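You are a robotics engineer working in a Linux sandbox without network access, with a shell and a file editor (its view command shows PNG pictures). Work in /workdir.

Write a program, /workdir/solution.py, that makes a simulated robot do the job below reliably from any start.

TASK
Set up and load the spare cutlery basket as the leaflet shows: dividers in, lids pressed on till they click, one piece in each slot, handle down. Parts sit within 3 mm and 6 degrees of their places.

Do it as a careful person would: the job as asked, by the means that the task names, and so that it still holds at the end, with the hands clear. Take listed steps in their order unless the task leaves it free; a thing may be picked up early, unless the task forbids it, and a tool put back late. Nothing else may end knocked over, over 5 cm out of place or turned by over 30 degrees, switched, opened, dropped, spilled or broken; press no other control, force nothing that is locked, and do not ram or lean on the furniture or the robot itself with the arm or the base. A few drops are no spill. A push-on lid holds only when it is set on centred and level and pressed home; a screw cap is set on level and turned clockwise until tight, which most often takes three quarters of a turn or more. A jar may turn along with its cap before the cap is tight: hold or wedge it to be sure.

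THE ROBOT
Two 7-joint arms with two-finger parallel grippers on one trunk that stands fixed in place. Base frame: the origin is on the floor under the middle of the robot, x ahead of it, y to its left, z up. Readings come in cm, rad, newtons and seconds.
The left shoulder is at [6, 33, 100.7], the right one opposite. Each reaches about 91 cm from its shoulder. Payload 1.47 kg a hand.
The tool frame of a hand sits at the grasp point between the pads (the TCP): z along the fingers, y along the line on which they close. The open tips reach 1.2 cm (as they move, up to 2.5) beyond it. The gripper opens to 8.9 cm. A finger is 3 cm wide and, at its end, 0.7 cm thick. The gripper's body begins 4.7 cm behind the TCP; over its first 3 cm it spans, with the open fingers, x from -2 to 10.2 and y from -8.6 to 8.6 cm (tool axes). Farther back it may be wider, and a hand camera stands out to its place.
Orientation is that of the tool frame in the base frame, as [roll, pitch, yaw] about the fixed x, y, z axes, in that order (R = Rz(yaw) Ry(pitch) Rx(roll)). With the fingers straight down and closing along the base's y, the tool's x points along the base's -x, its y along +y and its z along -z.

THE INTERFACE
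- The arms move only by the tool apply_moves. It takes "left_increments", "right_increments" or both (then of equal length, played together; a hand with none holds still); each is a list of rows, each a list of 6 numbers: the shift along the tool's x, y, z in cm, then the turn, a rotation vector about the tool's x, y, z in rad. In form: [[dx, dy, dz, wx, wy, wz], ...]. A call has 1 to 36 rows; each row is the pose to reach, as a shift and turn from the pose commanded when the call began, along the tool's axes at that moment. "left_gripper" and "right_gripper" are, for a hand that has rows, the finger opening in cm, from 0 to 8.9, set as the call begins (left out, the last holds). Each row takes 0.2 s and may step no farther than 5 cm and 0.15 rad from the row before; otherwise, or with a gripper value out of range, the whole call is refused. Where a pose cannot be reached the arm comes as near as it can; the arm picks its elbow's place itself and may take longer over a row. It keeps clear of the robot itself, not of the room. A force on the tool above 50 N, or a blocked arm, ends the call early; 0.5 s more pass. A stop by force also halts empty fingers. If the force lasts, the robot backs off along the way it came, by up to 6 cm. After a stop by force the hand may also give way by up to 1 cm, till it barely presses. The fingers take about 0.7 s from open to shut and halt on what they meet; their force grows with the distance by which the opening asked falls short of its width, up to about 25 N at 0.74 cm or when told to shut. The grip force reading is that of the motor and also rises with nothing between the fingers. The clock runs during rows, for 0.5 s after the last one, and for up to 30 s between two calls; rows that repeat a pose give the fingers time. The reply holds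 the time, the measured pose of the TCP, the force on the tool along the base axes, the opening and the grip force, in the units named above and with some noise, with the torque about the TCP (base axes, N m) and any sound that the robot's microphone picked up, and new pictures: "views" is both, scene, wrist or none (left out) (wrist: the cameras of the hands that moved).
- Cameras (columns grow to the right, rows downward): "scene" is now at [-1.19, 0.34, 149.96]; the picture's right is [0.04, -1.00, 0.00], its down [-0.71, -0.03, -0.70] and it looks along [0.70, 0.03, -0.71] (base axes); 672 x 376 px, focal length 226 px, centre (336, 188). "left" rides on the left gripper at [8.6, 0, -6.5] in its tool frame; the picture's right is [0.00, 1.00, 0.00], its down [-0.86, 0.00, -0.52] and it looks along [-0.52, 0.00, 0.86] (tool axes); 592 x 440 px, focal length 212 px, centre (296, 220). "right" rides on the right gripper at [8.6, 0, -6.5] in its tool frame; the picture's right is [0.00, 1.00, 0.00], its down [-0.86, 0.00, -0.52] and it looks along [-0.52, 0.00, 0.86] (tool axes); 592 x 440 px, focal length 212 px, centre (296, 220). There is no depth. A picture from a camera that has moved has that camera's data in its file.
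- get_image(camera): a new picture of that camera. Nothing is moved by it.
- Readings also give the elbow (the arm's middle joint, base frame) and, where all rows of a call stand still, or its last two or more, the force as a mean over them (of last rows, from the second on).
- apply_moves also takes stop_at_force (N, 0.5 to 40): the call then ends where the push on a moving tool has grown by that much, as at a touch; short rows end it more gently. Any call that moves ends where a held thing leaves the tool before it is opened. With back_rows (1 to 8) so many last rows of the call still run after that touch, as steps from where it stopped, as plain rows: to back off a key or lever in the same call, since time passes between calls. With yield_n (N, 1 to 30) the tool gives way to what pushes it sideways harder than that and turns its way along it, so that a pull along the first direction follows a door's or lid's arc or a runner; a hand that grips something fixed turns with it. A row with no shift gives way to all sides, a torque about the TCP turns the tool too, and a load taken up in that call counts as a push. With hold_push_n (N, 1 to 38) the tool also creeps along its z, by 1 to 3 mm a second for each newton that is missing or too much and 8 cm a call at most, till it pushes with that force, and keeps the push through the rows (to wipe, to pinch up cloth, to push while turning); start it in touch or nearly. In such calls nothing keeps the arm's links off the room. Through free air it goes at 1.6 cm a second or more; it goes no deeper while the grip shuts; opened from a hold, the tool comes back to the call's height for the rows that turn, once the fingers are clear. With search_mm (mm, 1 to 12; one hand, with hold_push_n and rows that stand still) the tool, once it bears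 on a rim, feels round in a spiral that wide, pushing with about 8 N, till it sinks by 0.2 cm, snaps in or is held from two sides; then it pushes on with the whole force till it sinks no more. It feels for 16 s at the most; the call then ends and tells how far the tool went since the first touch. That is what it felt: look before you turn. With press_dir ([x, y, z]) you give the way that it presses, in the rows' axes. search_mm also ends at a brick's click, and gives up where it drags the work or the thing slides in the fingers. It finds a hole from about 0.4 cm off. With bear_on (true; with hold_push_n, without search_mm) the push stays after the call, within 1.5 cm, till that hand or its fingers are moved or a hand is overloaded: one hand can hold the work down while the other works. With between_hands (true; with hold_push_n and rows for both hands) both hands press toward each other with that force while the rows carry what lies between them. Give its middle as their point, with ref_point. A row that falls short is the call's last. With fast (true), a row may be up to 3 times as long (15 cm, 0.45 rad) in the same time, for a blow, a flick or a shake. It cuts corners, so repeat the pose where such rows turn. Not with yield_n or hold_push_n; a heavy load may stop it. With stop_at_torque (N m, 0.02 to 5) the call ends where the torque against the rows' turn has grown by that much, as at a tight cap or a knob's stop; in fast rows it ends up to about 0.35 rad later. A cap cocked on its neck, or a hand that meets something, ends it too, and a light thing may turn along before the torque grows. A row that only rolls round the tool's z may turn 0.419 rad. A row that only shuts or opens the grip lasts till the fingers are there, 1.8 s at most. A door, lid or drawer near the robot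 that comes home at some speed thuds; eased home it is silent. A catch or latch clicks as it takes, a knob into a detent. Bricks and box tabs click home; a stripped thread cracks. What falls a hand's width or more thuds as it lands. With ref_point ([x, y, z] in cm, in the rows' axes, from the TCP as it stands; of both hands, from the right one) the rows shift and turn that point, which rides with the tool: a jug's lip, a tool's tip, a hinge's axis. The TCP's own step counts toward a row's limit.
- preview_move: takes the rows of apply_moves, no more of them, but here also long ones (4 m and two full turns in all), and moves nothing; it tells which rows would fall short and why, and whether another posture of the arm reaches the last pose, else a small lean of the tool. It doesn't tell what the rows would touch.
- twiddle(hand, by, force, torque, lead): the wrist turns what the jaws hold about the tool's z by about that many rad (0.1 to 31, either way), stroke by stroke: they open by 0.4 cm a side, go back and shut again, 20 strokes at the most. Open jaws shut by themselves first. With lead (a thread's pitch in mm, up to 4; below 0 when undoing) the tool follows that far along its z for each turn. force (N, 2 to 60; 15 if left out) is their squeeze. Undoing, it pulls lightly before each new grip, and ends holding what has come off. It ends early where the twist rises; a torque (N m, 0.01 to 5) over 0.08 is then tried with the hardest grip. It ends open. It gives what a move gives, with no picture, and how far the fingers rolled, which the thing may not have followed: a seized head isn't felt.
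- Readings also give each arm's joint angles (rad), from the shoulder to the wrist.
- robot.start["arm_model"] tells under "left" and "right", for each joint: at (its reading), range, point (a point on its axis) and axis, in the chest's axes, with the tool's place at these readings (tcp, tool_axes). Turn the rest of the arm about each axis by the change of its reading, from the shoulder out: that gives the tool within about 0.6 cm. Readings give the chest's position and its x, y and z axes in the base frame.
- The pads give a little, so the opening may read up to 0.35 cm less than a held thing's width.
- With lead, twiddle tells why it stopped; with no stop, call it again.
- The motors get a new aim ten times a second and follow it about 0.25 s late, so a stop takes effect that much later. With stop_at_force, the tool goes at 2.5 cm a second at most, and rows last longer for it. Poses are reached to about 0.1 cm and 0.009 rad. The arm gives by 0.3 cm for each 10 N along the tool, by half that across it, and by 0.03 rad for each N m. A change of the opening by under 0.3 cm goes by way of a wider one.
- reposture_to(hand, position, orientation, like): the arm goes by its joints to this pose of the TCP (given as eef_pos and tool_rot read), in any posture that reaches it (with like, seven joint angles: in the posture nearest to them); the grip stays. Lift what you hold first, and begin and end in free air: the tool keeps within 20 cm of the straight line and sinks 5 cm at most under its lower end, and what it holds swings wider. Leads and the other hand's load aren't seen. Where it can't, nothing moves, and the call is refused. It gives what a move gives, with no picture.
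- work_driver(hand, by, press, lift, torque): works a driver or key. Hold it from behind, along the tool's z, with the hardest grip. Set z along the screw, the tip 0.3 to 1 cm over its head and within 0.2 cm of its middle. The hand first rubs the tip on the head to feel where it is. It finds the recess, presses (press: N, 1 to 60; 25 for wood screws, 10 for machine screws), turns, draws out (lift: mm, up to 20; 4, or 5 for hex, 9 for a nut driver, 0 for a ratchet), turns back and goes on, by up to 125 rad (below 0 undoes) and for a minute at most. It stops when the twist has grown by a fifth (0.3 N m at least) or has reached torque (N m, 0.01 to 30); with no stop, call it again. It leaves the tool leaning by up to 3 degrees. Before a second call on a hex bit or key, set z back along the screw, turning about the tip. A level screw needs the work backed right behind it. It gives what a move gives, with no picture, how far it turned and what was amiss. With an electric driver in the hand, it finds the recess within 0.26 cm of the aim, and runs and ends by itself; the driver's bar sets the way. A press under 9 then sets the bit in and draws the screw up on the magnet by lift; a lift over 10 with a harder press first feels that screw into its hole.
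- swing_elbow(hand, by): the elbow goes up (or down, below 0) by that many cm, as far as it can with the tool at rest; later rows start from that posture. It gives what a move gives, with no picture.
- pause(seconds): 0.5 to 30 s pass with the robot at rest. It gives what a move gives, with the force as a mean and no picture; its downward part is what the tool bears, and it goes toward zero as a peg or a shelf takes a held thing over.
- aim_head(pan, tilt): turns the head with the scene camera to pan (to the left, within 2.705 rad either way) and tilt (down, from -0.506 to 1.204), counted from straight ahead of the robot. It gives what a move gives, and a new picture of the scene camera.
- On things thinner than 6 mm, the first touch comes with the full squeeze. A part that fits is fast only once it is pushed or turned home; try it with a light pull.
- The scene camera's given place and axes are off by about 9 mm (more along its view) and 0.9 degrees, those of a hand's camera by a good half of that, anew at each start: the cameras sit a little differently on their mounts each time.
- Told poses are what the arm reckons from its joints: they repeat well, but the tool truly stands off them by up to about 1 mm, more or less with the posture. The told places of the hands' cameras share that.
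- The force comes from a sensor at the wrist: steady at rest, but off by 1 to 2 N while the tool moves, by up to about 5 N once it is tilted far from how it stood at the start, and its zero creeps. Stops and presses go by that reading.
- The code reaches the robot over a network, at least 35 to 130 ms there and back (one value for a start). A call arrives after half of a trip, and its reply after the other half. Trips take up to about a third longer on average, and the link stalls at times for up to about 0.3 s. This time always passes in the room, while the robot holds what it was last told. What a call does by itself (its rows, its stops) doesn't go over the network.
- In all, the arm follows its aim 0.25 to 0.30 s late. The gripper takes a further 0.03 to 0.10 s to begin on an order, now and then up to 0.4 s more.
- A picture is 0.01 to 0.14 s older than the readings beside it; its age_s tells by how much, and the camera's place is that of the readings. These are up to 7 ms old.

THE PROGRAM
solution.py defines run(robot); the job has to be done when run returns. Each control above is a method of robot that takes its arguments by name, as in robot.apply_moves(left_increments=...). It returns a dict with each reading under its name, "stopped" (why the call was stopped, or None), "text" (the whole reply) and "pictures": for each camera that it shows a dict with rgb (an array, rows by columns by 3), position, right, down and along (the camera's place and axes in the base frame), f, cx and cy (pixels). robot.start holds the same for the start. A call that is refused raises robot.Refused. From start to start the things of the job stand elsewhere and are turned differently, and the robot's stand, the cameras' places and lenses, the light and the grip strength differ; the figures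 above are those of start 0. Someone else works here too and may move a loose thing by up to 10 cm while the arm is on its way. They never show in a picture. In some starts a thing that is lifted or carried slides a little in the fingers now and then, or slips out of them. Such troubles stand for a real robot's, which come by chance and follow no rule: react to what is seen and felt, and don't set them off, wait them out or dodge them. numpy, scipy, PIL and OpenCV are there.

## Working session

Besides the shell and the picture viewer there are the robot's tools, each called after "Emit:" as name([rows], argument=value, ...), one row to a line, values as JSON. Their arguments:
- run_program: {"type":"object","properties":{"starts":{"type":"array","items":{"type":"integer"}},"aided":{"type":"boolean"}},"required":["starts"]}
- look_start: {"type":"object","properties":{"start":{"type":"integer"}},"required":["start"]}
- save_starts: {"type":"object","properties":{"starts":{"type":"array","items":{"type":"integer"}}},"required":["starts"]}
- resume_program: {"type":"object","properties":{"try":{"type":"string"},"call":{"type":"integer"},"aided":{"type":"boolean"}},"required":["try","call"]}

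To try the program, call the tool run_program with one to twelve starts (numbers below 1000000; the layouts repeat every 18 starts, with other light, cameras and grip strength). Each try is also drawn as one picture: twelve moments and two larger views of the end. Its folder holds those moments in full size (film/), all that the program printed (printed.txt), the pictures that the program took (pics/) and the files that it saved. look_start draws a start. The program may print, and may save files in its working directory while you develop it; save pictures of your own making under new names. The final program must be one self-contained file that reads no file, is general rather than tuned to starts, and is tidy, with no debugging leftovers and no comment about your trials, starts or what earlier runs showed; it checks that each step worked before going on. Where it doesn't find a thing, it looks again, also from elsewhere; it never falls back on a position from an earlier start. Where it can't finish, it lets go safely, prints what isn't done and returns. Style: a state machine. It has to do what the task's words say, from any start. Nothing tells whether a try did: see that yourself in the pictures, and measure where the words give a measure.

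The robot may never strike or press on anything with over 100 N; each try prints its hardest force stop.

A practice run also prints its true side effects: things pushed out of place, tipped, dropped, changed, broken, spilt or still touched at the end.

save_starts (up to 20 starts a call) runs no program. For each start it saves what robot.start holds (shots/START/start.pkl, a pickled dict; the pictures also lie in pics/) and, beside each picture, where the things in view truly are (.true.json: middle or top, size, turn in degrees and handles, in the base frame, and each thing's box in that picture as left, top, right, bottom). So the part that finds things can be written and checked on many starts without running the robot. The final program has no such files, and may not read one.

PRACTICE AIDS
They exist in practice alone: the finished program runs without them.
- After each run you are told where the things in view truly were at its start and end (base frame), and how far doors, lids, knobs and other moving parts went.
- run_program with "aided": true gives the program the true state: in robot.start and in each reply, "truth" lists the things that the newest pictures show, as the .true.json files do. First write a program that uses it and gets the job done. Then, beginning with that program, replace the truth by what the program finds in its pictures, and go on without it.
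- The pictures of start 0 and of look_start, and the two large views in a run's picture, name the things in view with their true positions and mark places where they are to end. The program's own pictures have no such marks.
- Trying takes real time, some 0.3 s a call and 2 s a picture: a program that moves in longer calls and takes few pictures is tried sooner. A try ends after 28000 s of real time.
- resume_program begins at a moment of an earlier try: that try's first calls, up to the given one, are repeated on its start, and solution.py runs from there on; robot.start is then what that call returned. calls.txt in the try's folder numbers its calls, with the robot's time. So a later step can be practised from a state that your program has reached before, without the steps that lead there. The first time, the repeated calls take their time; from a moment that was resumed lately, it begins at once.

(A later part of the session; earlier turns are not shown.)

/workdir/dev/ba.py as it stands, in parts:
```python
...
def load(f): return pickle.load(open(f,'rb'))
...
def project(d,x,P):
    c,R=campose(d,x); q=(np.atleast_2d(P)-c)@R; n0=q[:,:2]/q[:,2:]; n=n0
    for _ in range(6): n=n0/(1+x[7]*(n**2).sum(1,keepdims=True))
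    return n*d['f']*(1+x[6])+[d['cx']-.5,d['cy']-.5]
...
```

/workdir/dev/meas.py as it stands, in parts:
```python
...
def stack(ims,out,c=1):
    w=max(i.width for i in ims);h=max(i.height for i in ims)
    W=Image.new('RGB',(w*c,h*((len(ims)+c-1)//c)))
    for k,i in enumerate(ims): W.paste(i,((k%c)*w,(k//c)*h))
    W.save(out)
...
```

```bash
cd /workdir; cat solution.py
```

```text
import numpy as np, time, pickle
from scipy.spatial.transform import Rotation as Rot
from PIL import Image

DOWN = np.array([[-1.,0,0],[0,1,0],[0,0,-1]])
FLIP = np.array([[1.,0,0],[0,-1,0],[0,0,-1]])
def rx(a): return Rot.from_euler('x',a,degrees=True).as_matrix()
def ry(a): return Rot.from_euler('y',a,degrees=True).as_matrix()
def rz(a): return Rot.from_euler('z',a,degrees=True).as_matrix()
def rod(a,t):
    K=np.array([[0,-a[2],a[1]],[a[2],0,-a[0]],[-a[1],a[0],0]])
    return np.eye(3)+np.sin(t)*K+(1-np.cos(t))*K@K
class Kin:
    def __init__(s,start,h):
        m=start['arm_model'][h]; o=np.array(start['chest position']); s.h=h
        s.q0=np.array(m['at']); s.P=np.array(m['point'])+o; s.A=np.array(m['axis']); s.A/=np.linalg.norm(s.A,axis=1)[:,None]
        s.tcp=np.array(m['tcp'])+o; s.R0=np.array(m['tool_axes']).T; s.rng=np.array(m['range'])
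    def fk(s,q):
        R=np.eye(3); t=np.zeros(3); P=[];A=[]
        for i in range(7):
            P.append(R@s.P[i]+t); A.append(R@s.A[i])
            r=rod(s.A[i],q[i]-s.q0[i]); t=t+R@(s.P[i]-r@s.P[i]); R=R@r
        return R@s.tcp+t,R@s.R0,np.array(P),np.array(A)
    def ik(s,p,R,q,it=100):
        q=np.array(q,float)
        for k in range(it):
            pp,RR,P,A=s.fk(q)
            e=np.r_[p-pp,20*Rot.from_matrix(R@RR.T).as_rotvec()]
            if np.linalg.norm(e)<0.02: break
            J=np.r_[np.cross(A,pp-P).T,20*A.T]
            dq=J.T@np.linalg.solve(J@J.T+1.0*np.eye(6),e)
            q=np.clip(q+dq*min(1,0.3/np.abs(dq).max()),s.rng[:,0]+.02,s.rng[:,1]-.02)
        return q,np.linalg.norm(e)
    def natural(s,p,R):
        b=None
        for q7 in (-2.3,-0.8,0.8,2.3):
            for q6 in (1.2,0.2):
                q,e=s.ik(np.array(p,float),R,[0,.3,0,1.6,0,q6,q7])
                c=e*100+abs(q[2])+.5*abs(q[4])+.3*abs(q[6])
                if b is None or c<b[0]: b=(c,q,e)
        return b[1],b[2]

class Rig:
    def __init__(s, robot):
        s.r=robot; s.last=robot.start
        s.cmd={h:s.pose(h) for h in ('left','right')}
        st=robot.start if 'arm_model' in robot.start else pickle.load(open('/workdir/shots/6/start.pkl','rb')); s.kin={h:Kin(st,h) for h in ('left','right')}
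    def pose(s,h):
        return np.array(s.last[h+'_eef_pos'],float), Rot.from_euler('xyz',s.last[h+'_tool_rot']).as_matrix()
    def extra(s):
        return [l for l in s.last['text'].split('\n') if not l.startswith(('left_','right_','chest','head','time','right joints','left joints'))]
    def rows(s,h,p,R,step=3.0,turn=0.12,n=None):
        p0,R0=s.cmd[h]
        d=R0.T@(np.array(p,float)-p0); w=Rot.from_matrix(R0.T@R).as_rotvec()
        if n is None: n=max(1,int(np.ceil(max(np.linalg.norm(d)/step,np.linalg.norm(w)/turn))))
        return [list(d*k/n)+list(w*k/n) for k in range(1,n+1)]
    def report(s,h,p,R,tag='->'):
        pp,RR=s.pose(h)
        print(h[0],tag,np.round(p,2),'err',np.round(pp-p,2),np.round(np.degrees(Rot.from_matrix(RR@R.T).as_rotvec()),1),'F',s.last[h+'_wrist_force'],'w',s.last[h+'_gripper_width'],'q',np.round(s.last[h+'_joint angles'],1).tolist(),'t',s.last['time'],*s.extra())
    def rep(s,h,p,R):
        p=np.array(p,float)
        q,e=s.kin[h].natural(p,R)
        try:
            s.last=s.r.reposture_to(hand=h,position=list(p),orientation=list(Rot.from_matrix(R).as_euler('xyz')),like=list(q))
            s.cmd[h]=(p,R)
        except s.r.Refused as ex:
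            print('REFUSED',ex,q,e)
        s.report(h,p,R,'rep')
    def go(s,h,p,R=None,grip=None,step=3.0,turn=0.12,hold=0,views=None,**kw):
        if R is None: R=s.cmd[h][1]
        p=np.array(p,float)
        rows=s.rows(h,p,R,step,turn)
        while len(rows)+hold>36:
            k=min(30,len(rows)-1)
            p0,R0=s.cmd[h]; r=np.array(rows[k-1])
            s.go(h,p0+R0@r[:3],R0@Rot.from_rotvec(r[3:]).as_matrix(),grip,step*1.001,turn*1.001,**kw)
            if s.bad: return s.last
            rows=s.rows(h,p,R,step,turn)
        rows+= [rows[-1]]*hold
        a={h+'_increments':rows}
        if grip is not None: a[h+'_gripper']=grip
        if views: a['views']=views
        s.last=s.r.apply_moves(**a,**kw)
        s.bad=bool(s.last['stopped']) or 'out of reach' in s.last['text']
        s.cmd[h]=s.pose(h) if s.bad or 'hold_push_n' in kw else (p,R)
        s.report(h,p,R)
        return s.last
    def cam_at(s,h,c,R,**kw):
        return s.go(h,np.array(c)-R@np.array([8.6,0,-6.5]),R,**kw)
    def pic(s,cam):
        r=s.r.get_image(camera=cam)
        return r['pictures'][cam]
    def shot(s,cam,tag):
        p=s.pic(cam); s.n=getattr(s,'n',0)+1
        d=dict(p); d['tag']=tag; d['cam']=cam
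        for h in ('left','right'): d[h+'_pose']=s.pose(h); d[h+'_w']=s.last[h+'_gripper_width']
        pickle.dump(d,open(f's{s.n:03d}_{tag}.pkl','wb'))
        return p
def tr(g,name,cam='scene'):
    r=g.r.get_image(camera=cam)
    for t in r['truth']:
        if name in t['name'] and t['centre'][2]>76.5: print('   T',t['name'],t['centre'],t['yaw'],t['tilt'],t['foot_top_z'])
def O(psi,b): return rz(psi)@ry(-b)@DOWN
def tip(p,R): return np.array(p,float)-2.45*R[:,2]
def run(robot):
    g=Rig(robot)
    X,Y=43.0,-5.5
    BX,BY=59.2,-7.45
    g.go('left',[45,30,105],DOWN)
    b=20
    T=ry(-b)@FLIP
    for h,c,yaw,by in (('right',(39.7,-20.4),-43,-3),('left',(40.5,12.5),86,3)):
        R=rz(yaw)@T
        off=np.array([-5.97-0.5,0,1.0+1.5*np.sin(np.radians(b))])-2.45*T[:,2]
        p=np.array([c[0],c[1],74.8])+rz(yaw)@off
        g.rep(h,p+[0,0,12],R)
        g.go(h,p+[0,0,3],R,grip=4.5)
        g.go(h,p,R,hold=1,stop_at_force=5)
        g.go(h,p,R,grip=0,hold=3)
        g.go(h,p+[0,0,13],R,step=2)
        q=np.array([BX,BY+by,82.7])+off
        g.go(h,q+[0,0,2],T,hold=1)
        g.go(h,q+[0,0,1],T,hold=1)
        g.go(h,q-[0,0,.3],T,step=.06,stop_at_force=6); g.shot(h,'lidon')
        g.go(h,g.cmd[h][0],grip=4.2,hold=2)
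        g.go(h,g.cmd[h][0]+[0,0,4]); g.shot(h,'lidfree')
        for dx in ((-3.5,4) if h=='right' else (0,)):
            q=np.array([BX+1.4+dx,BY+by,83.5+1.5*np.sin(np.radians(b))])-2.45*T[:,2]
            g.go(h,q+[0,0,3],T,grip=2.6,hold=2)
            g.go(h,q+[0,0,.6],T)
            g.go(h,q-[0,0,1.5],T,step=.1,stop_at_force=22)
            g.go(h,q+[0,0,3],T)
        g.go(h,q+[0,0,6],T); g.shot(h,'lidhome')
        g.go(h,[45,30 if h=='left' else -35,102],T)
    I,H='right','left'
    for k,(y,hh,w) in enumerate(((Y-18.3,13.6,3.4),(Y-31.6,12.7,4.0))):
        R=O(180,-30)
        p=tip([X+5.5+5.2,y,75.9],R)
        g.rep(I,p+[-2,0,12],R); g.shot(I,'cutpre')
        g.go(I,p+[0,0,3],grip=2.8); g.go(I,p,hold=1); g.go(I,p,grip=0,hold=3)
        g.go(I,p+[0,0,3],step=1); g.go(I,p+[-10,0,5])
        R=O(90,-30)
        p=tip([X,Y+2,75.9],R)
        g.go(I,p+[0,0,5],R); g.go(I,p+[0,0,-1],step=.3,stop_at_force=3)
        g.go(I,g.cmd[I][0],grip=2.6,hold=2); g.go(I,p+[0,0,8]); g.shot(I,'laid')
        g.go(I,[X,Y-25,100],O(179,0)); g.go(I,[X,Y-25,100],O(-90,-45))
        R=O(-90,0)
        p=tip([X,Y+2+5.2-4,74.95],R)
        g.rep(H,p+[0,0,12],R); g.shot(H,'laid')
        g.go(H,p+[0,0,3],grip=2.8); g.go(H,p,hold=1,stop_at_force=5); g.go(H,p,grip=0,hold=3); g.go(H,p+[0,0,8],step=2)
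        R=O(-90,-45)
        p=tip([X,Y+2+5.2-hh,75.25+8],R)+1.0*R[:,2]
        g.go(I,p-5*R[:,2],R,grip=w,hold=1); g.shot(I,'offer'); g.shot('scene','offer')
        g.go(I,p,hold=1); g.go(I,p,grip=0,hold=3); g.shot(I,'both')
        g.go(H,g.cmd[H][0],grip=3,hold=2); g.go(H,g.cmd[H][0]+[0,4,6]); g.go(H,[X,Y+28,95]); g.shot(I,'held')
        R=O(0,45)
        g.go(I,p+[0,0,8]);
        q=tip([BX+3.25*(1-k),BY-3,75.2+hh],R)+1.0*R[:,2]
        g.go(I,q+[-8,0,12],R); g.go(I,q+[0,0,9.3],hold=2); g.shot(I,'hover'); tr(g,'')
        g.go(I,q+[0,0,7.5],step=.1,stop_at_force=3); g.shot(I,'enter')
        if g.bad: g.go(I,g.cmd[I][0],hold=8,hold_push_n=8,search_mm=4,press_dir=list(R.T@[0,0,-1]))
        g.go(I,g.cmd[I][0]*[1,1,0]+[0,0,q[2]-.3],step=.4,stop_at_force=4); g.shot(I,'in')
        g.go(I,g.cmd[I][0],grip=w,hold=2); g.go(I,g.cmd[I][0]-6*R[:,2],step=2); g.shot(I,'out'); tr(g,'')
        g.go(I,[45,-25,105],O(-60,0))
```

```bash
cd /workdir; python3 dev/pm.py runs/008_start6/s00[1-9]*.pkl -c 3 -s 1 -o tmp/a.png; python3 dev/pm.py runs/008_start6/s01[0-7]*.pkl -c 3 -s 1 -o tmp/b.png; cat dev/pm.py; cat dev/ba.py
```

```text
import sys,pickle,numpy as np
from PIL import Image, ImageDraw
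import argparse
ap=argparse.ArgumentParser(); ap.add_argument('files',nargs='+'); ap.add_argument('-o',default='/workdir/tmp/a.png'); ap.add_argument('-c',type=int,default=3); ap.add_argument('-s',type=float,default=1); ap.add_argument('-g',type=float,default=1); ap.add_argument('--crop')
a=ap.parse_args()
ims=[]
for f in a.files:
    d=pickle.load(open(f,'rb')); rgb=np.asarray(d['rgb'])
    if a.g!=1: rgb=(255*(rgb/255.)**a.g).astype(np.uint8)
    im=Image.fromarray(rgb)
    if a.crop: im=im.crop(tuple(map(int,a.crop.split(','))))
    im=im.resize((int(im.width*a.s),int(im.height*a.s)),Image.BICUBIC)
    ImageDraw.Draw(im).text((3,3),f.split('/')[-1],fill=(255,255,0)); ims.append(im)
w=max(i.width for i in ims);h=max(i.height for i in ims); c=min(a.c,len(ims))
W=Image.new('RGB',(w*c,h*((len(ims)+c-1)//c)))
for k,i in enumerate(ims): W.paste(i,((k%c)*w,(k//c)*h))
W.save(a.o)
import numpy as np, pickle, cv2, glob, sys, itertools
from scipy.spatial.transform import Rotation as Rot
from scipy.optimize import least_squares
def load(f): return pickle.load(open(f,'rb'))
def campose(d,x):
    R=np.array([d['right'],d['down'],d['along']],float).T; u,_,v=np.linalg.svd(R); R=u@v
    return np.array(d['position'])+R@x[:3], R@Rot.from_rotvec(x[3:6]).as_matrix()
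def rays(d,x,uv):
    c,R=campose(d,x); f=d['f']*(1+x[6])
    n=(np.asarray(uv,float)+.5-[d['cx'],d['cy']])/f
    r2=(n**2).sum(1,keepdims=True); n=n*(1+x[7]*r2)
    v=np.c_[n,np.ones(len(n))]@R.T
    return c,v/np.linalg.norm(v,axis=1)[:,None]
def project(d,x,P):
    c,R=campose(d,x); q=(np.atleast_2d(P)-c)@R; n0=q[:,:2]/q[:,2:]; n=n0
    for _ in range(6): n=n0/(1+x[7]*(n**2).sum(1,keepdims=True))
    return n*d['f']*(1+x[6])+[d['cx']-.5,d['cy']-.5]
def mask():
    m=np.full((440,592),255,np.uint8)
    cv2.fillPoly(m,[np.array([[0,440],[0,400],[100,335],[150,290],[185,250],[225,255],[232,310],[195,395],[400,395],[375,300],[385,250],[420,255],[460,310],[592,400],[592,440]])],0)
    return m
def ortho(d,x,z,box,res):
    xs=np.arange(box[1],box[0],-res); ys=np.arange(box[3],box[2],-res)
    X,Y=np.meshgrid(xs,ys,indexing='ij'); P=np.c_[X.ravel(),Y.ravel(),np.full(X.size,z)]
    uv=project(d,x,P).astype(np.float32).reshape(*X.shape,2)
    c,R=campose(d,x); uv[(((P-c)@R)[:,2]<1).reshape(X.shape)]=-10
    return cv2.remap(np.asarray(d['rgb']),uv[...,0],uv[...,1],cv2.INTER_CUBIC),uv
def calibrate(D,free=8):
    sift=cv2.SIFT_create(contrastThreshold=0.02,enable_precise_upscale=True); K=[]
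    for d in D:
        k,de=sift.detectAndCompute(cv2.cvtColor(np.asarray(d['rgb']),cv2.COLOR_RGB2GRAY),mask()); K.append((np.array([p.pt for p in k]),de))
    M=[]; x=np.zeros(8)
    def res(x,M):
        o=[]
        for i,j,a,b in M:
            c1,v1=rays(D[i],x,a); c2,v2=rays(D[j],x,b); t=c2-c1; t/=np.linalg.norm(t)
            n1=np.cross(t,v1); n2=np.cross(t,v2)
            o.append(211*(n1*v2).sum(1)/np.sqrt((n1**2).sum(1)+(n2**2).sum(1)))
        return np.concatenate(o)
    for i,j in itertools.combinations(range(len(D)),2):
        m=cv2.BFMatcher().knnMatch(K[i][1],K[j][1],k=2); m=[a for a,b in m if a.distance<.7*b.distance]
        if len(m)<8: continue
        a=K[i][0][[q.queryIdx for q in m]]; b=K[j][0][[q.trainIdx for q in m]]
        ok=np.abs(res(x,[(i,j,a,b)]))<12
        if ok.sum()>5: M.append((i,j,a[ok],b[ok]))
    for sc in (3,1,.4):
        r=least_squares(lambda y:res(np.r_[y,np.zeros(8-free)],M),x[:free],loss='cauchy',f_scale=sc,x_scale=np.array([1,1,1,.02,.02,.02,.02,.02])[:free]); x=np.r_[r.x,np.zeros(8-free)]
    print('n',len(r.fun),'med',np.median(np.abs(r.fun)),np.round(x,4))
    return x
if __name__=='__main__':
    D=[load(f) for f in sorted(glob.glob('runs/005_start6/s0*.pkl'))]
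    print({k:v for k,v in D[0].items() if k!='rgb'})
    R=[d for d in D[:19]]
    for fr in (6,7,8): x=calibrate(R,fr)
    np.save('tmp/xr.npy',calibrate(R,6))
    L=[d for d in D if d['cam']=='left']; L=L[:2]+L[5:]
    for fr in (8,7,6): x=calibrate(L,fr)
    np.save('tmp/xl.npy',x)
```

View /workdir/tmp/a.png

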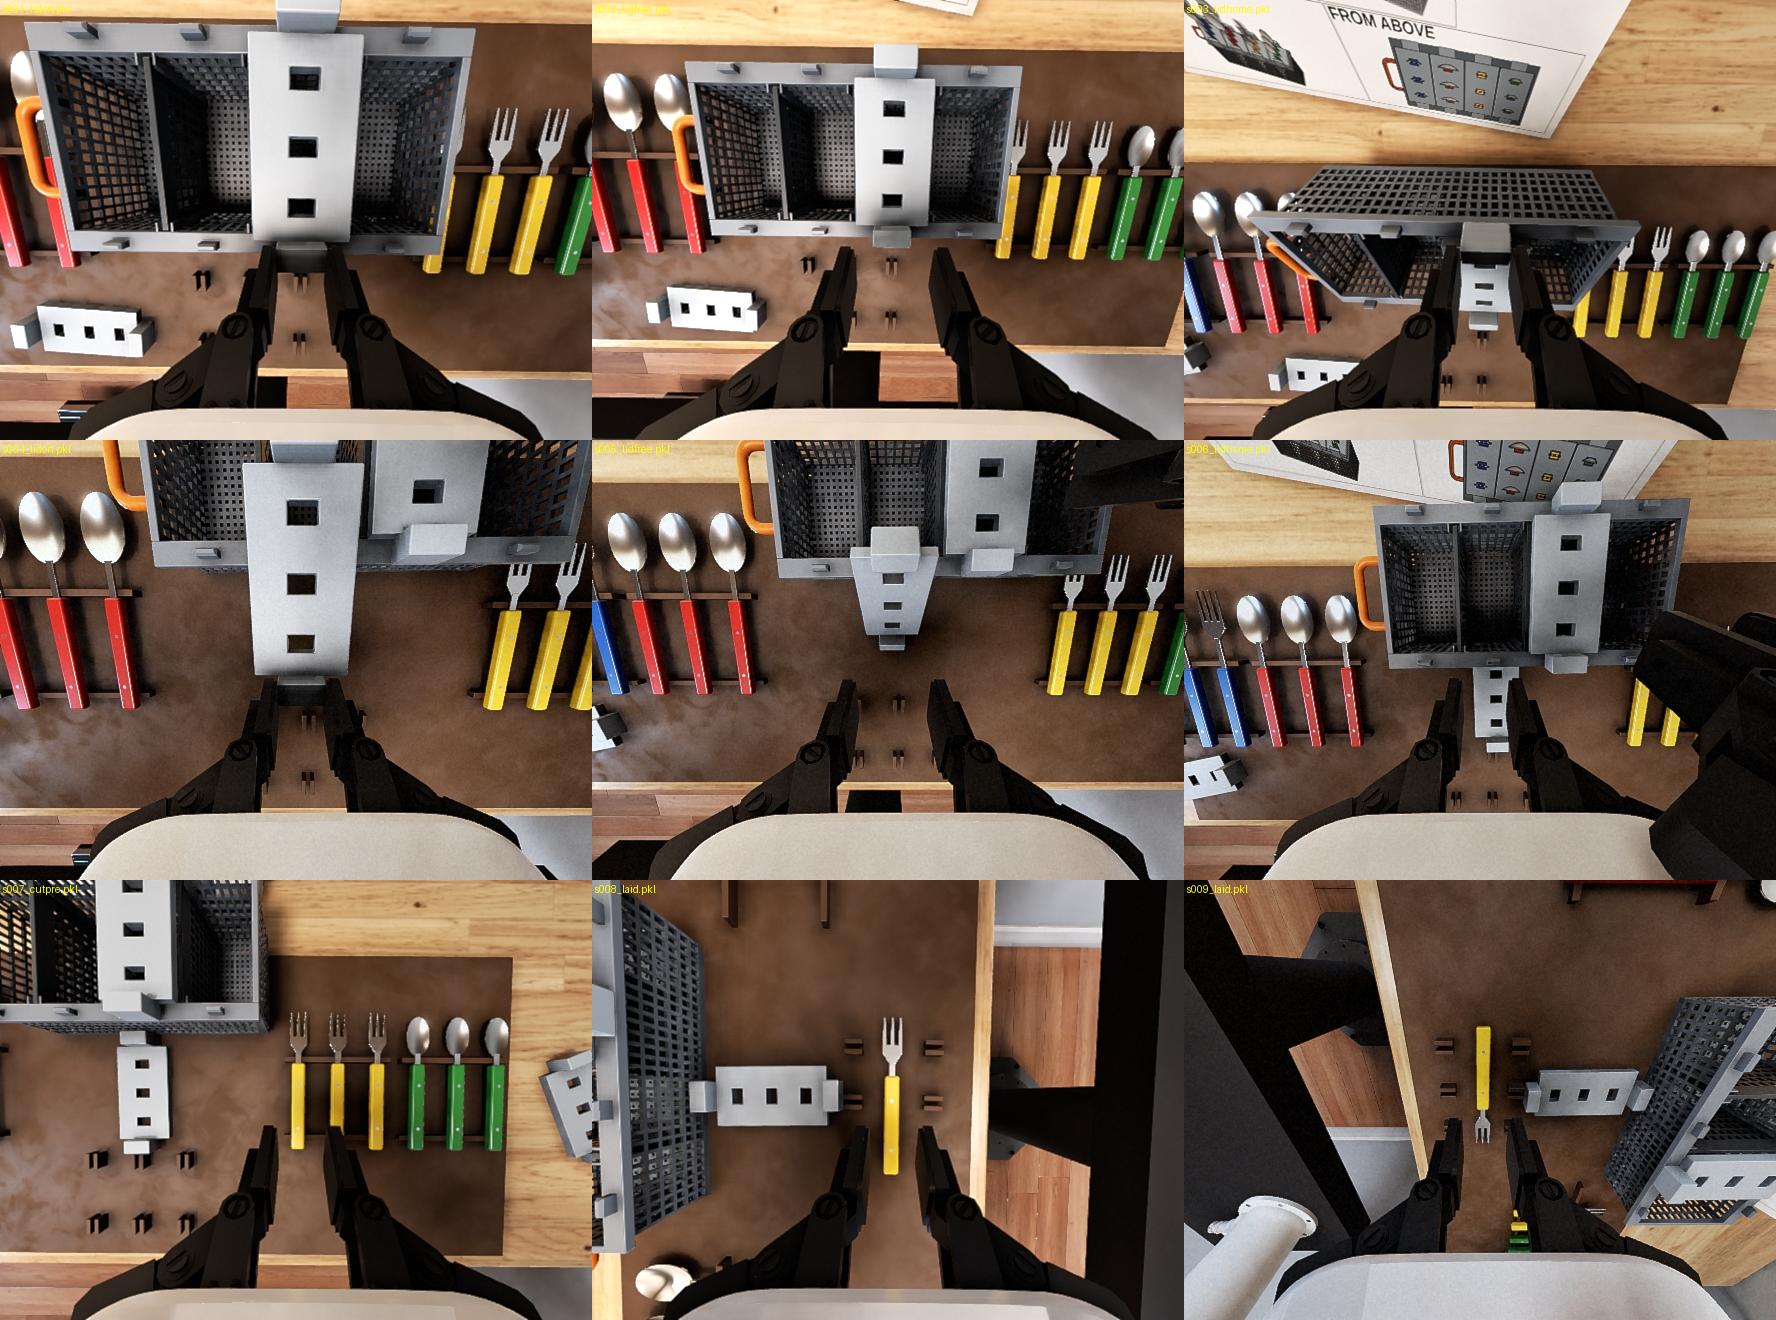

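View /workdir/tmp/b.png

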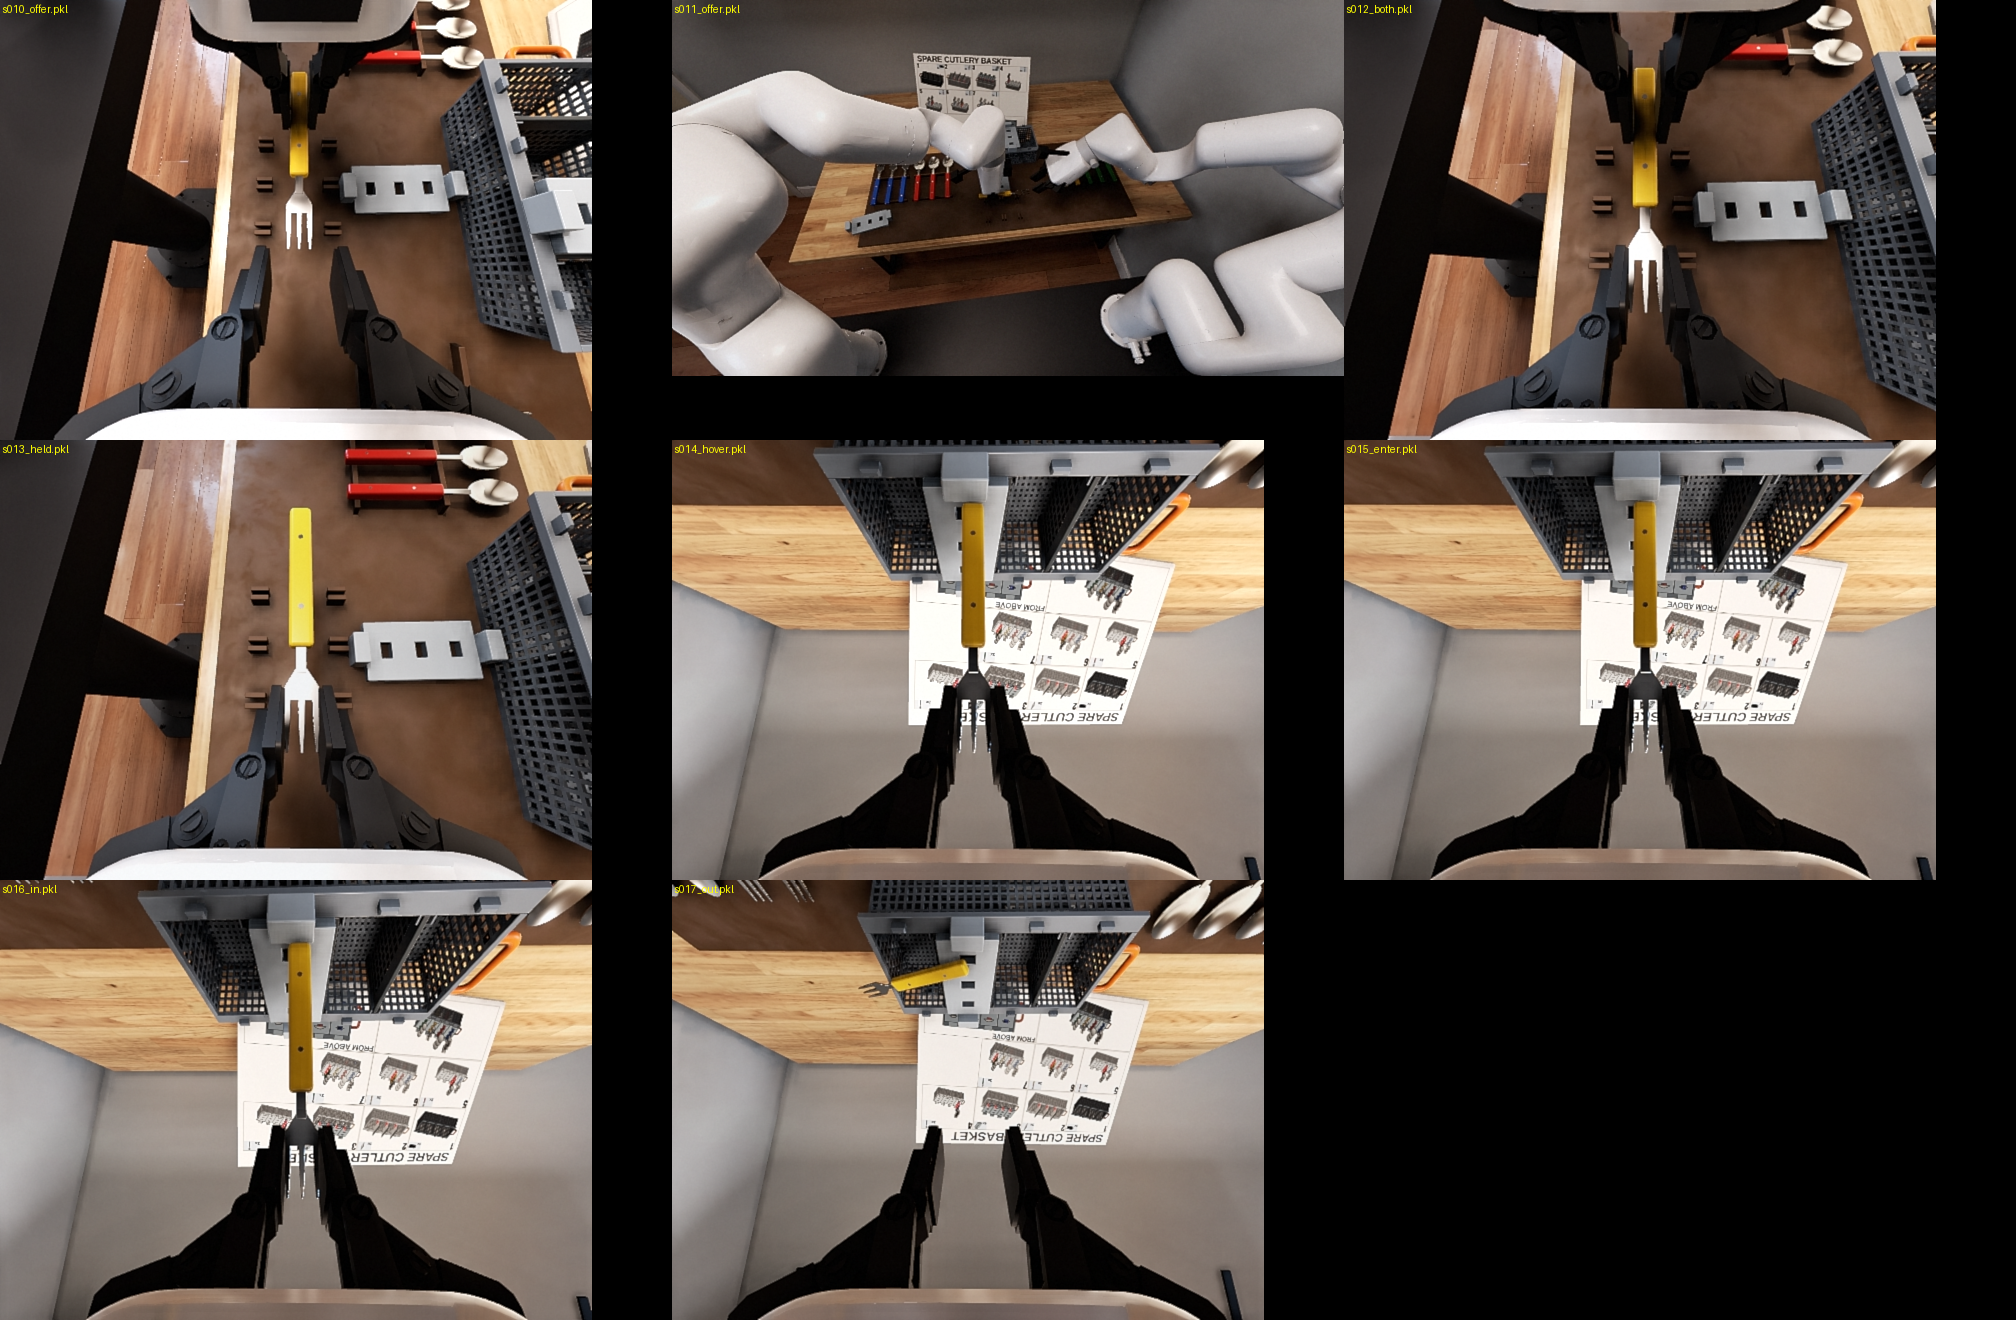

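```bash
cd /workdir; for r in runs/00*; do echo $r; ls -l --time-style=full-iso $r | awk '{print $7,$9}' | sort | sed -n '2p;$p'; tail -1 $r/calls.txt; ls $r/pics/*.png | wc -l; done; head -20 runs/008_start6/calls.txt; nproc
```

```text
runs/002_start1
15:29:49.074613252 pics
15:29:49.074613252 pics
3
runs/003_start2
00:00:00.000000000 calls.txt
15:32:04.754607159 film
17 31.7 s apply_moves
21
runs/004_start6
00:00:00.000000000 calls.txt
15:38:17.802590406 film
60 44.5 s get_image
29
runs/005_start6
00:00:00.000000000 calls.txt
15:45:06.854096000 s027_cut.pkl
72 88.7 s apply_moves
34
runs/006_start6
00:00:00.000000000 calls.txt
15:54:51.136475001 film
89 137.3 s apply_moves
29
runs/007_start6
00:00:00.000000000 calls.txt
16:01:36.392456801 film
144 183.0 s apply_moves
33
runs/008_start6
00:00:00.000000000 calls.txt
16:24:25.584395312 film
181 293.1 s apply_moves
32
1 2.4 s apply_moves
2 4.8 s reposture_to
3 10.8 s reposture_to
4 12.7 s apply_moves
5 13.9 s apply_moves
6 15.2 s apply_moves
7 15.3 s get_image
8 17.0 s apply_moves
9 19.0 s apply_moves
10 19.1 s get_image
11 19.1 s get_image
12 20.7 s apply_moves
13 24.5 s apply_moves
14 24.6 s get_image
15 25.9 s apply_moves
16 27.4 s apply_moves
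17 27.5 s get_image
18 27.6 s get_image
19 29.5 s apply_moves
20 30.7 s apply_moves
2tail: cannot open 'runs/002_start1/calls.txt' for reading: No such file or directory
```

```bash
cd /workdir; ls runs/005_start6 runs/006_start6 runs/007_start6; python3 dev/pm.py runs/005_start6/s0*.pkl -c 6 -s .55 -o tmp/a.png
```

```text
runs/005_start6:
calls.txt
film
film.png
pics
printed.txt
s001_b.pkl
s002_b.pkl
s003_b.pkl
s004_b.pkl
s005_b.pkl
s006_b.pkl
s007_b.pkl
s008_top.pkl
s009_top.pkl
s010_top.pkl
s011_top.pkl
s012_top.pkl
s013_div.pkl
s014_lid.pkl
s015_lid.pkl
s016_cut.pkl
s017_cut.pkl
s018_divside.pkl
s019_divside.pkl
s020_grip.pkl
s021_grip.pkl
s022_grip.pkl
s023_grip.pkl
s024_grip.pkl
s025_grip.pkl
s026_grip.pkl
s027_cut.pkl
s028_cut.pkl
s029_lid.pkl
s030_lidside.pkl
s031_lidside.pkl
solution.py

runs/006_start6:
calls.txt
film
film.png
pics
printed.txt
s001_dgrip.pkl
s002_dover.pkl
s003_dover.pkl
s004_din.pkl
s005_din.pkl
s006_dover.pkl
s007_dover.pkl
s008_din.pkl
s009_din.pkl
s010_dover.pkl
s011_dover.pkl
s012_din.pkl
s013_din.pkl
s014_coffee.pkl
s015_cake.pkl
s016_soup.pkl
s017_dinner.pkl
solution.py

runs/007_start6:
calls.txt
film
film.png
pics
printed.txt
s001_lidpre.pkl
s002_lidgrip.pkl
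s003_lidover.pkl
s004_lidon.pkl
s005_lidfree.pkl
s006_lidhome.pkl
s007_lidpre.pkl
s008_lidgrip.pkl
s009_lidover.pkl
s010_lidon.pkl
s011_lidfree.pkl
s012_lidhome.pkl
s013_lidpre.pkl
s014_lidgrip.pkl
s015_lidover.pkl
s016_lidon.pkl
s017_lidfree.pkl
s018_lidhome.pkl
solution.py
```

View /workdir/tmp/a.png

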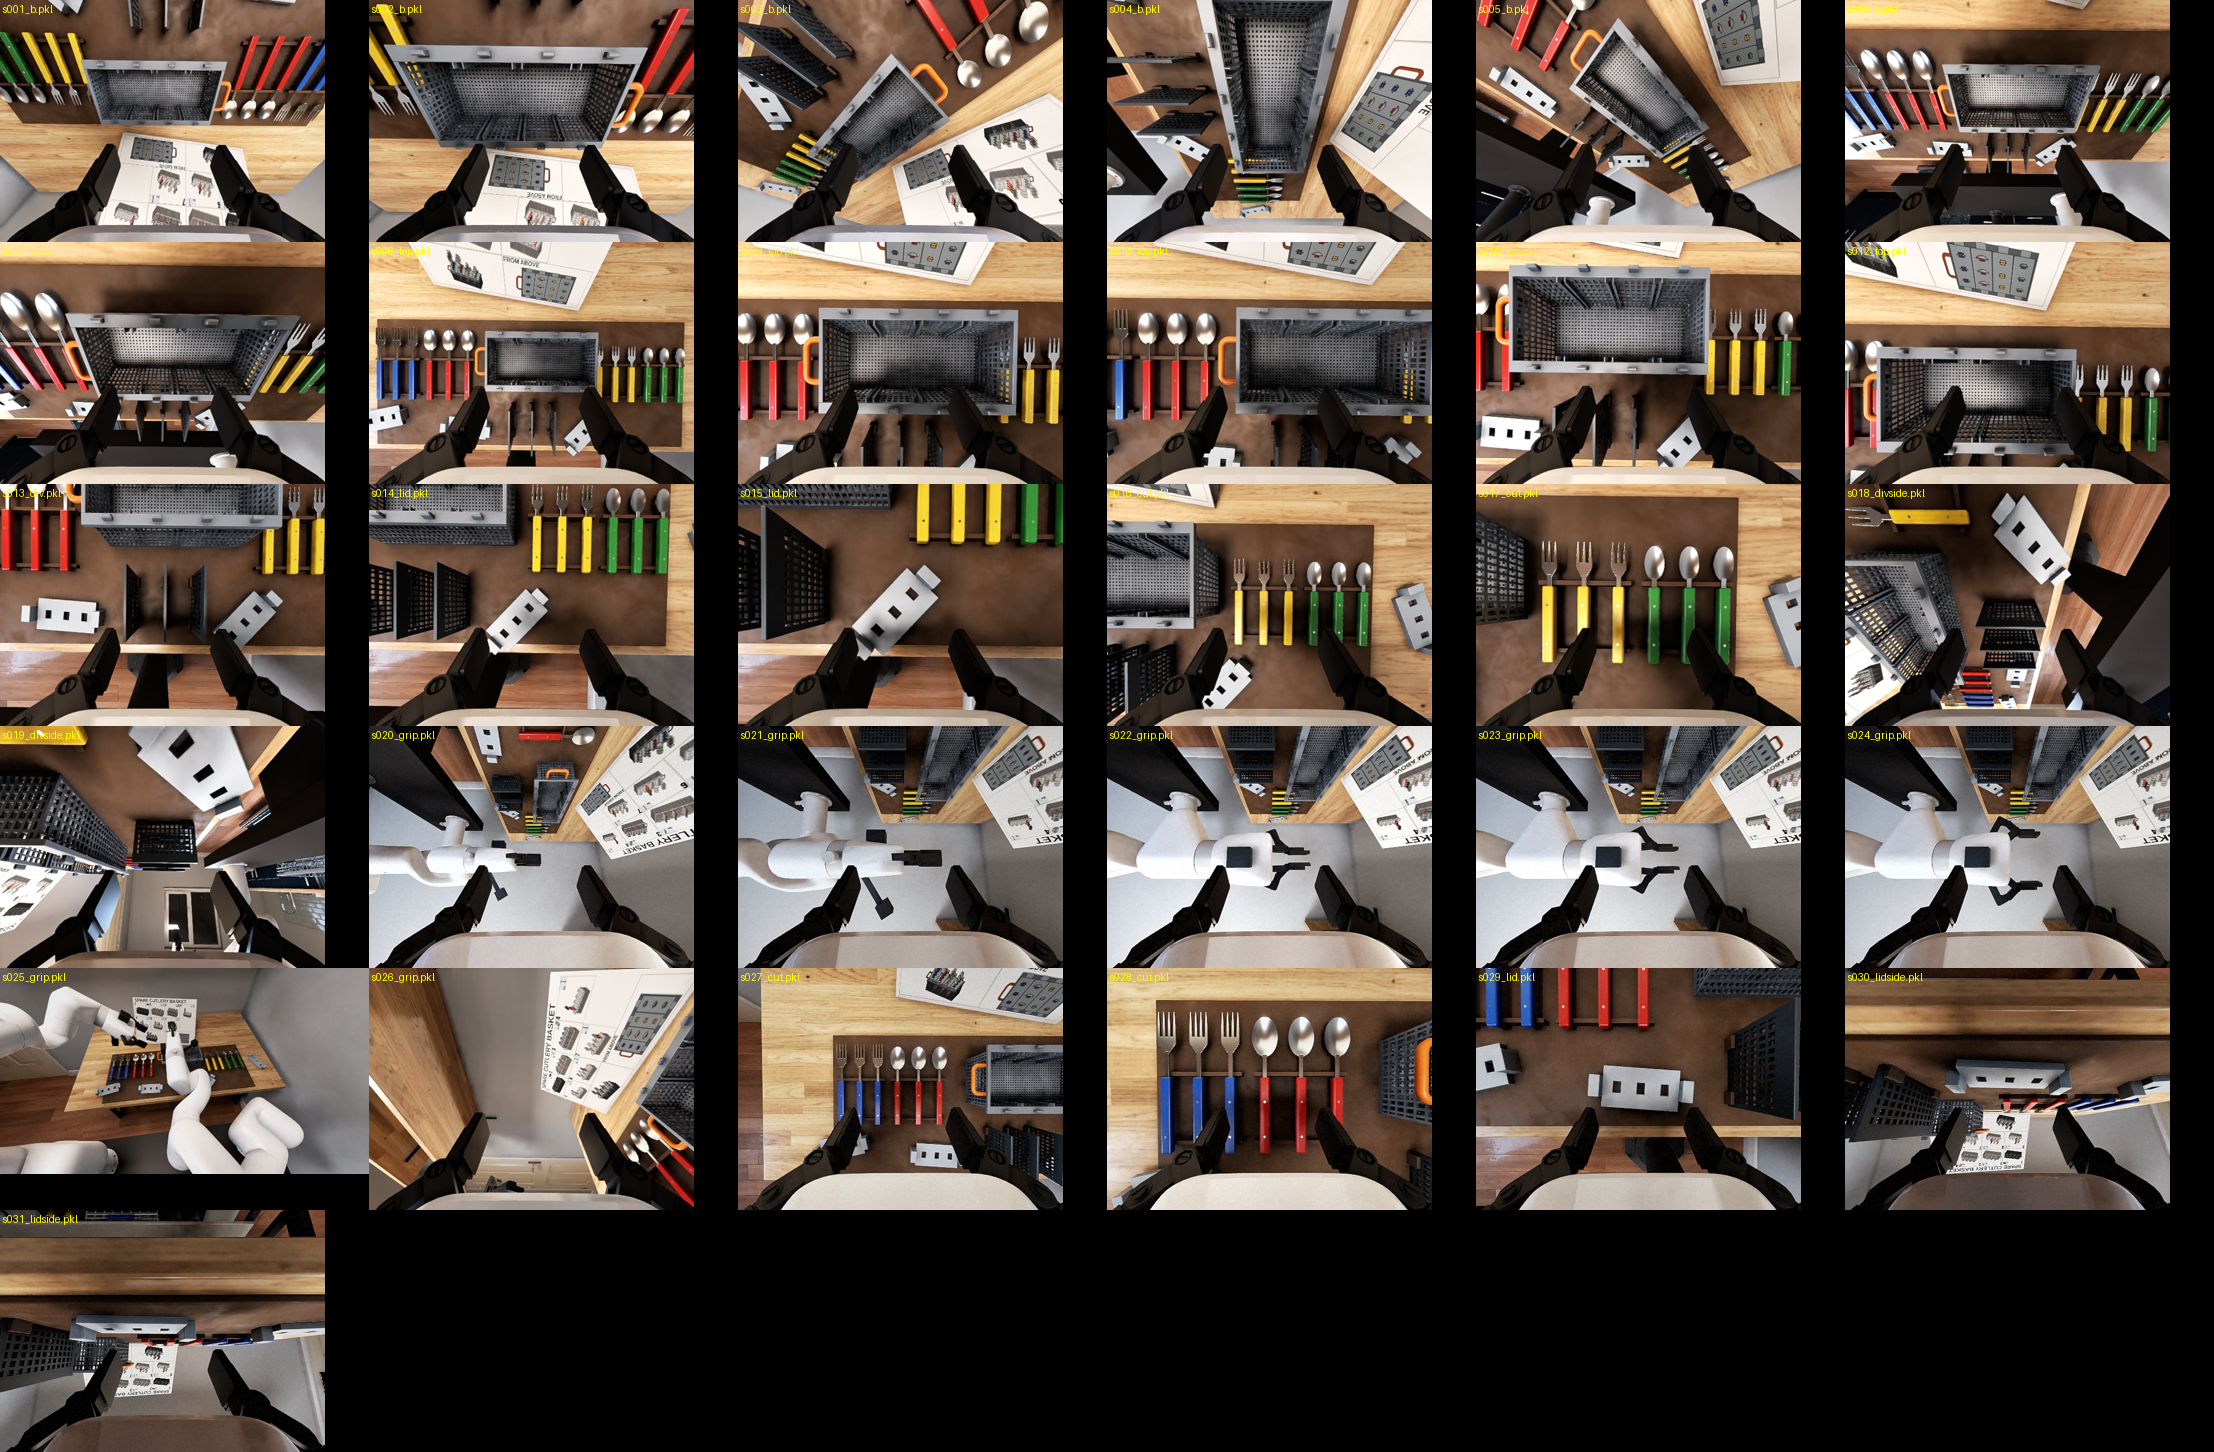

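```bash
cd /workdir; python3 - <<'E'
import sys; sys.path.insert(0,'dev')
from ba import *
from PIL import Image, ImageDraw
xl=np.load('tmp/xl.npy')
ims=[]
for k in (21,22,23,24):
    d=load(glob.glob(f'runs/005_start6/s0{k}*')[0]); print({a:b for a,b in d.items() if a!='rgb'})
E
grep -n "grip" runs/005_start6/solution.py | tail -20; cat dev/meas.py
```

```text
{'position': array([ 46.84,  20.37, 105.54]), 'right': array([0.99991921, 0.00565037, 0.00401543]), 'down': array([-0.0031, -0.1536,  0.9881]), 'along': array([ 0.0062, -0.9881, -0.1535]), 'f': 211.5, 'cx': 296.0, 'cy': 220.0, 'age_s': 0.063, 'tag': 'grip', 'cam': 'left', 'left_w': 8.88, 'right_w': 1.55, 'right_pose': (array([ 51.99,  -2.01, 104.97]), array([[-4.36382973e-04,  3.59346835e-03,  9.99993448e-01],
       [-3.77115338e-03, -9.99986439e-01,  3.59179748e-03],
       [ 9.99992794e-01, -3.76956127e-03,  4.49928576e-04]])), 'left_pose': (array([ 46.98,  10.02, 108.04]), array([[-7.73396755e-04,  9.99989508e-01,  4.51496368e-03],
       [ 6.42530197e-01,  3.95656388e-03, -7.66250150e-01],
       [-7.66259974e-01,  2.30838512e-03, -6.42526516e-01]]))}
{'position': array([ 46.86,  20.39, 105.56]), 'right': array([0.9999653 , 0.00560364, 0.00431248]), 'down': array([-0.0034, -0.1537,  0.9881]), 'along': array([ 0.0062, -0.9881, -0.1537]), 'f': 211.5, 'cx': 296.0, 'cy': 220.0, 'age_s': 0.066, 'tag': 'grip', 'cam': 'left', 'left_w': 8.88, 'right_w': 1.55, 'right_pose': (array([ 52.  ,  -2.03, 104.95]), array([[-2.03672796e-04, -3.20326031e-03,  9.99994849e-01],
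       [-9.99997979e-01,  2.00064086e-03, -1.97264827e-04],
       [-1.99999867e-03, -9.99992868e-01, -3.20366132e-03]])), 'left_pose': (array([ 47.  ,  10.03, 108.05]), array([[-7.73396755e-04,  9.99978479e-01,  6.51493234e-03],
       [ 6.42530197e-01,  5.48905524e-03, -7.66240704e-01],
       [-7.66259974e-01,  3.59343268e-03, -6.42520614e-01]]))}
{'position': array([ 46.86,  20.39, 105.56]), 'right': array([0.99993457, 0.00560398, 0.00431186]), 'down': array([-0.0034, -0.1536,  0.9881]), 'along': array([ 0.0062, -0.9881, -0.1536]), 'f': 211.5, 'cx': 296.0, 'cy': 220.0, 'age_s': 0.073, 'tag': 'grip', 'cam': 'left', 'left_w': 8.88, 'right_w': 2.96, 'right_pose': (array([ 52.  ,  -2.03, 104.94]), array([[-2.03673204e-04, -3.20366766e-03,  9.99994848e-01],
       [-9.99999979e-01,  6.52501269e-07, -2.03672158e-04],
       [ 1.11022302e-16, -9.99994868e-01, -3.20366772e-03]])), 'left_pose': (array([ 47.  ,  10.04, 108.05]), array([[-1.30866278e-04,  9.99983468e-01,  5.74868850e-03],
       [ 6.42530649e-01,  4.48907419e-03, -7.66246836e-01],
       [-7.66259974e-01,  3.59343268e-03, -6.42520614e-01]]))}
{'position': array([ 46.86,  20.39, 105.56]), 'right': array([0.9999653 , 0.00560364, 0.00431248]), 'down': array([-0.0034, -0.1537,  0.9881]), 'along': array([ 0.0062, -0.9881, -0.1537]), 'f': 211.5, 'cx': 296.0, 'cy': 220.0, 'age_s': 0.07, 'tag': 'grip', 'cam': 'left', 'left_w': 8.88, 'right_w': 8.88, 'right_pose': (array([ 52.  ,  -2.03, 104.94]), array([[-2.03673204e-04, -3.20366766e-03,  9.99994848e-01],
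       [-9.99999979e-01,  6.52501269e-07, -2.03672158e-04],
       [ 1.11022302e-16, -9.99994868e-01, -3.20366772e-03]])), 'left_pose': (array([ 47.  ,  10.04, 108.05]), array([[-1.30866278e-04,  9.99983468e-01,  5.74868850e-03],
       [ 6.42530649e-01,  4.48907419e-03, -7.66246836e-01],
       [-7.66259974e-01,  3.59343268e-03, -6.42520614e-01]]))}
59:        print(h[0],tag,np.round(p,2),'err',np.round(pp-p,2),np.round(np.degrees(Rot.from_matrix(RR@R.T).as_rotvec()),1),'F',s.last[h+'_wrist_force'],'w',s.last[h+'_gripper_width'],'q',np.round(s.last[h+'_joint angles'],1).tolist(),'t',s.last['time'],*s.extra())
69:    def go(s,h,p,R=None,grip=None,step=3.0,turn=0.12,hold=0,views=None,**kw):
76:            s.go(h,p0+R0@r[:3],R0@Rot.from_rotvec(r[3:]).as_matrix(),grip,step*1.001,turn*1.001,**kw)
81:        if grip is not None: a[h+'_gripper']=grip
96:        for h in ('left','right'): d[h]=s.pose(h); d[h+'_w']=s.last[h+'_gripper_width']
131:    g.go(h,[52,-2,105],ry(-90)@FLIP,grip=1.6)
132:    g.rep('left',[52,20,112],rz(-90)@ry(-40)@DOWN); g.shot('left','grip')
133:    g.go('left',[47,10,108],rz(-90)@ry(-50)@DOWN); g.shot('left','grip')
134:    g.go(h,[52,-2,105],rx(90)@ry(-90)@FLIP,grip=1.6); g.shot('left','grip')
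135:    g.go(h,[52,-2,105],rx(90)@ry(-90)@FLIP,grip=3,hold=3); g.shot('left','grip')
136:    g.go(h,[52,-2,105],rx(90)@ry(-90)@FLIP,grip=8.9,hold=4); g.shot('left','grip')
137:    g.shot('scene','grip');g.shot('right','grip')
import sys; sys.path.insert(0,'/workdir/dev')
from ba import *
from PIL import Image, ImageDraw
def grid(img,box,res,every=1.0,label=''):
    im=Image.fromarray(img); dr=ImageDraw.Draw(im)
    for x in np.arange(np.ceil(box[0]/every)*every,box[1],every):
        r=(box[1]-x)/res; dr.line([(0,r),(12,r)],fill=(0,255,0)); dr.text((14,r-5),f'{x:g}',fill=(0,255,0))
    for y in np.arange(np.ceil(box[2]/every)*every,box[3],every):
        c=(box[3]-y)/res; dr.line([(c,0),(c,12)],fill=(0,255,0)); dr.text((c-8,14),f'{y:g}',fill=(0,255,0))
    for x in np.arange(np.ceil(box[0]/every)*every,box[1],every):
        for y in np.arange(np.ceil(box[2]/every)*every,box[3],every):
            r=(box[1]-x)/res;c=(box[3]-y)/res; dr.ellipse([c-1,r-1,c+1,r+1],fill=(0,255,0))
    dr.text((40,30),label,fill=(255,255,0))
    return im
def stack(ims,out,c=1):
    w=max(i.width for i in ims);h=max(i.height for i in ims)
    W=Image.new('RGB',(w*c,h*((len(ims)+c-1)//c)))
    for k,i in enumerate(ims): W.paste(i,((k%c)*w,(k//c)*h))
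    W.save(out)
def sweep(D,X,box,zs,res=0.04):
    out=[]
    for z in zs:
        G=[]
        for d,x in zip(D,X):
            g=ortho(d,x,z,box,res)[0].astype(np.float32).mean(2); g=cv2.GaussianBlur(g,(0,0),1)-cv2.GaussianBlur(g,(0,0),6); G.append((g-g.mean())/g.std())
        out.append(np.mean([(a*b).mean() for a,b in itertools.combinations(G,2)]))
    out=np.array(out); return round(zs[out.argmax()],2),round(out.max(),2)
```

```bash
cd /workdir; python3 - <<'E'
import sys; sys.path.insert(0,'dev')
from meas import *
xl=np.load('tmp/xl.npy')
ims=[]
for k in (21,22,23,24):
    d=load(glob.glob(f'runs/005_start6/s0{k}*')[0]); p,R=d['right_pose']
    a=R[:,2]; b=R[:,0] if k==21 else R[:,1]
    res=.03; A=np.arange(-20,5,res); B=np.arange(-11,11,res)
    AA,BB=np.meshgrid(A,B); P=p+AA.ravel()[:,None]*a+BB.ravel()[:,None]*b
    uv=project(d,xl,P).astype(np.float32).reshape(*AA.shape,2)
    img=cv2.remap(np.asarray(d['rgb']),uv[...,0],uv[...,1],cv2.INTER_CUBIC)
    im=Image.fromarray(img); dr=ImageDraw.Draw(im)
    for x in range(-20,5):
        dr.text(((x+20)/res-5,2),str(x),fill=(255,0,0))
        for y in range(-11,11):
            c,r=(x+20)/res,(y+11)/res; dr.ellipse([c-1.5,r-1.5,c+1.5,r+1.5],fill=(0,255,0) if x%5 or y%5 else (255,0,0))
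    for y in range(-11,11): dr.text((2,(y+11)/res-5),str(y),fill=(255,0,0))
    ims.append(im)
stack(ims,'tmp/a.png',2)
E
```

```text
(no output)
```

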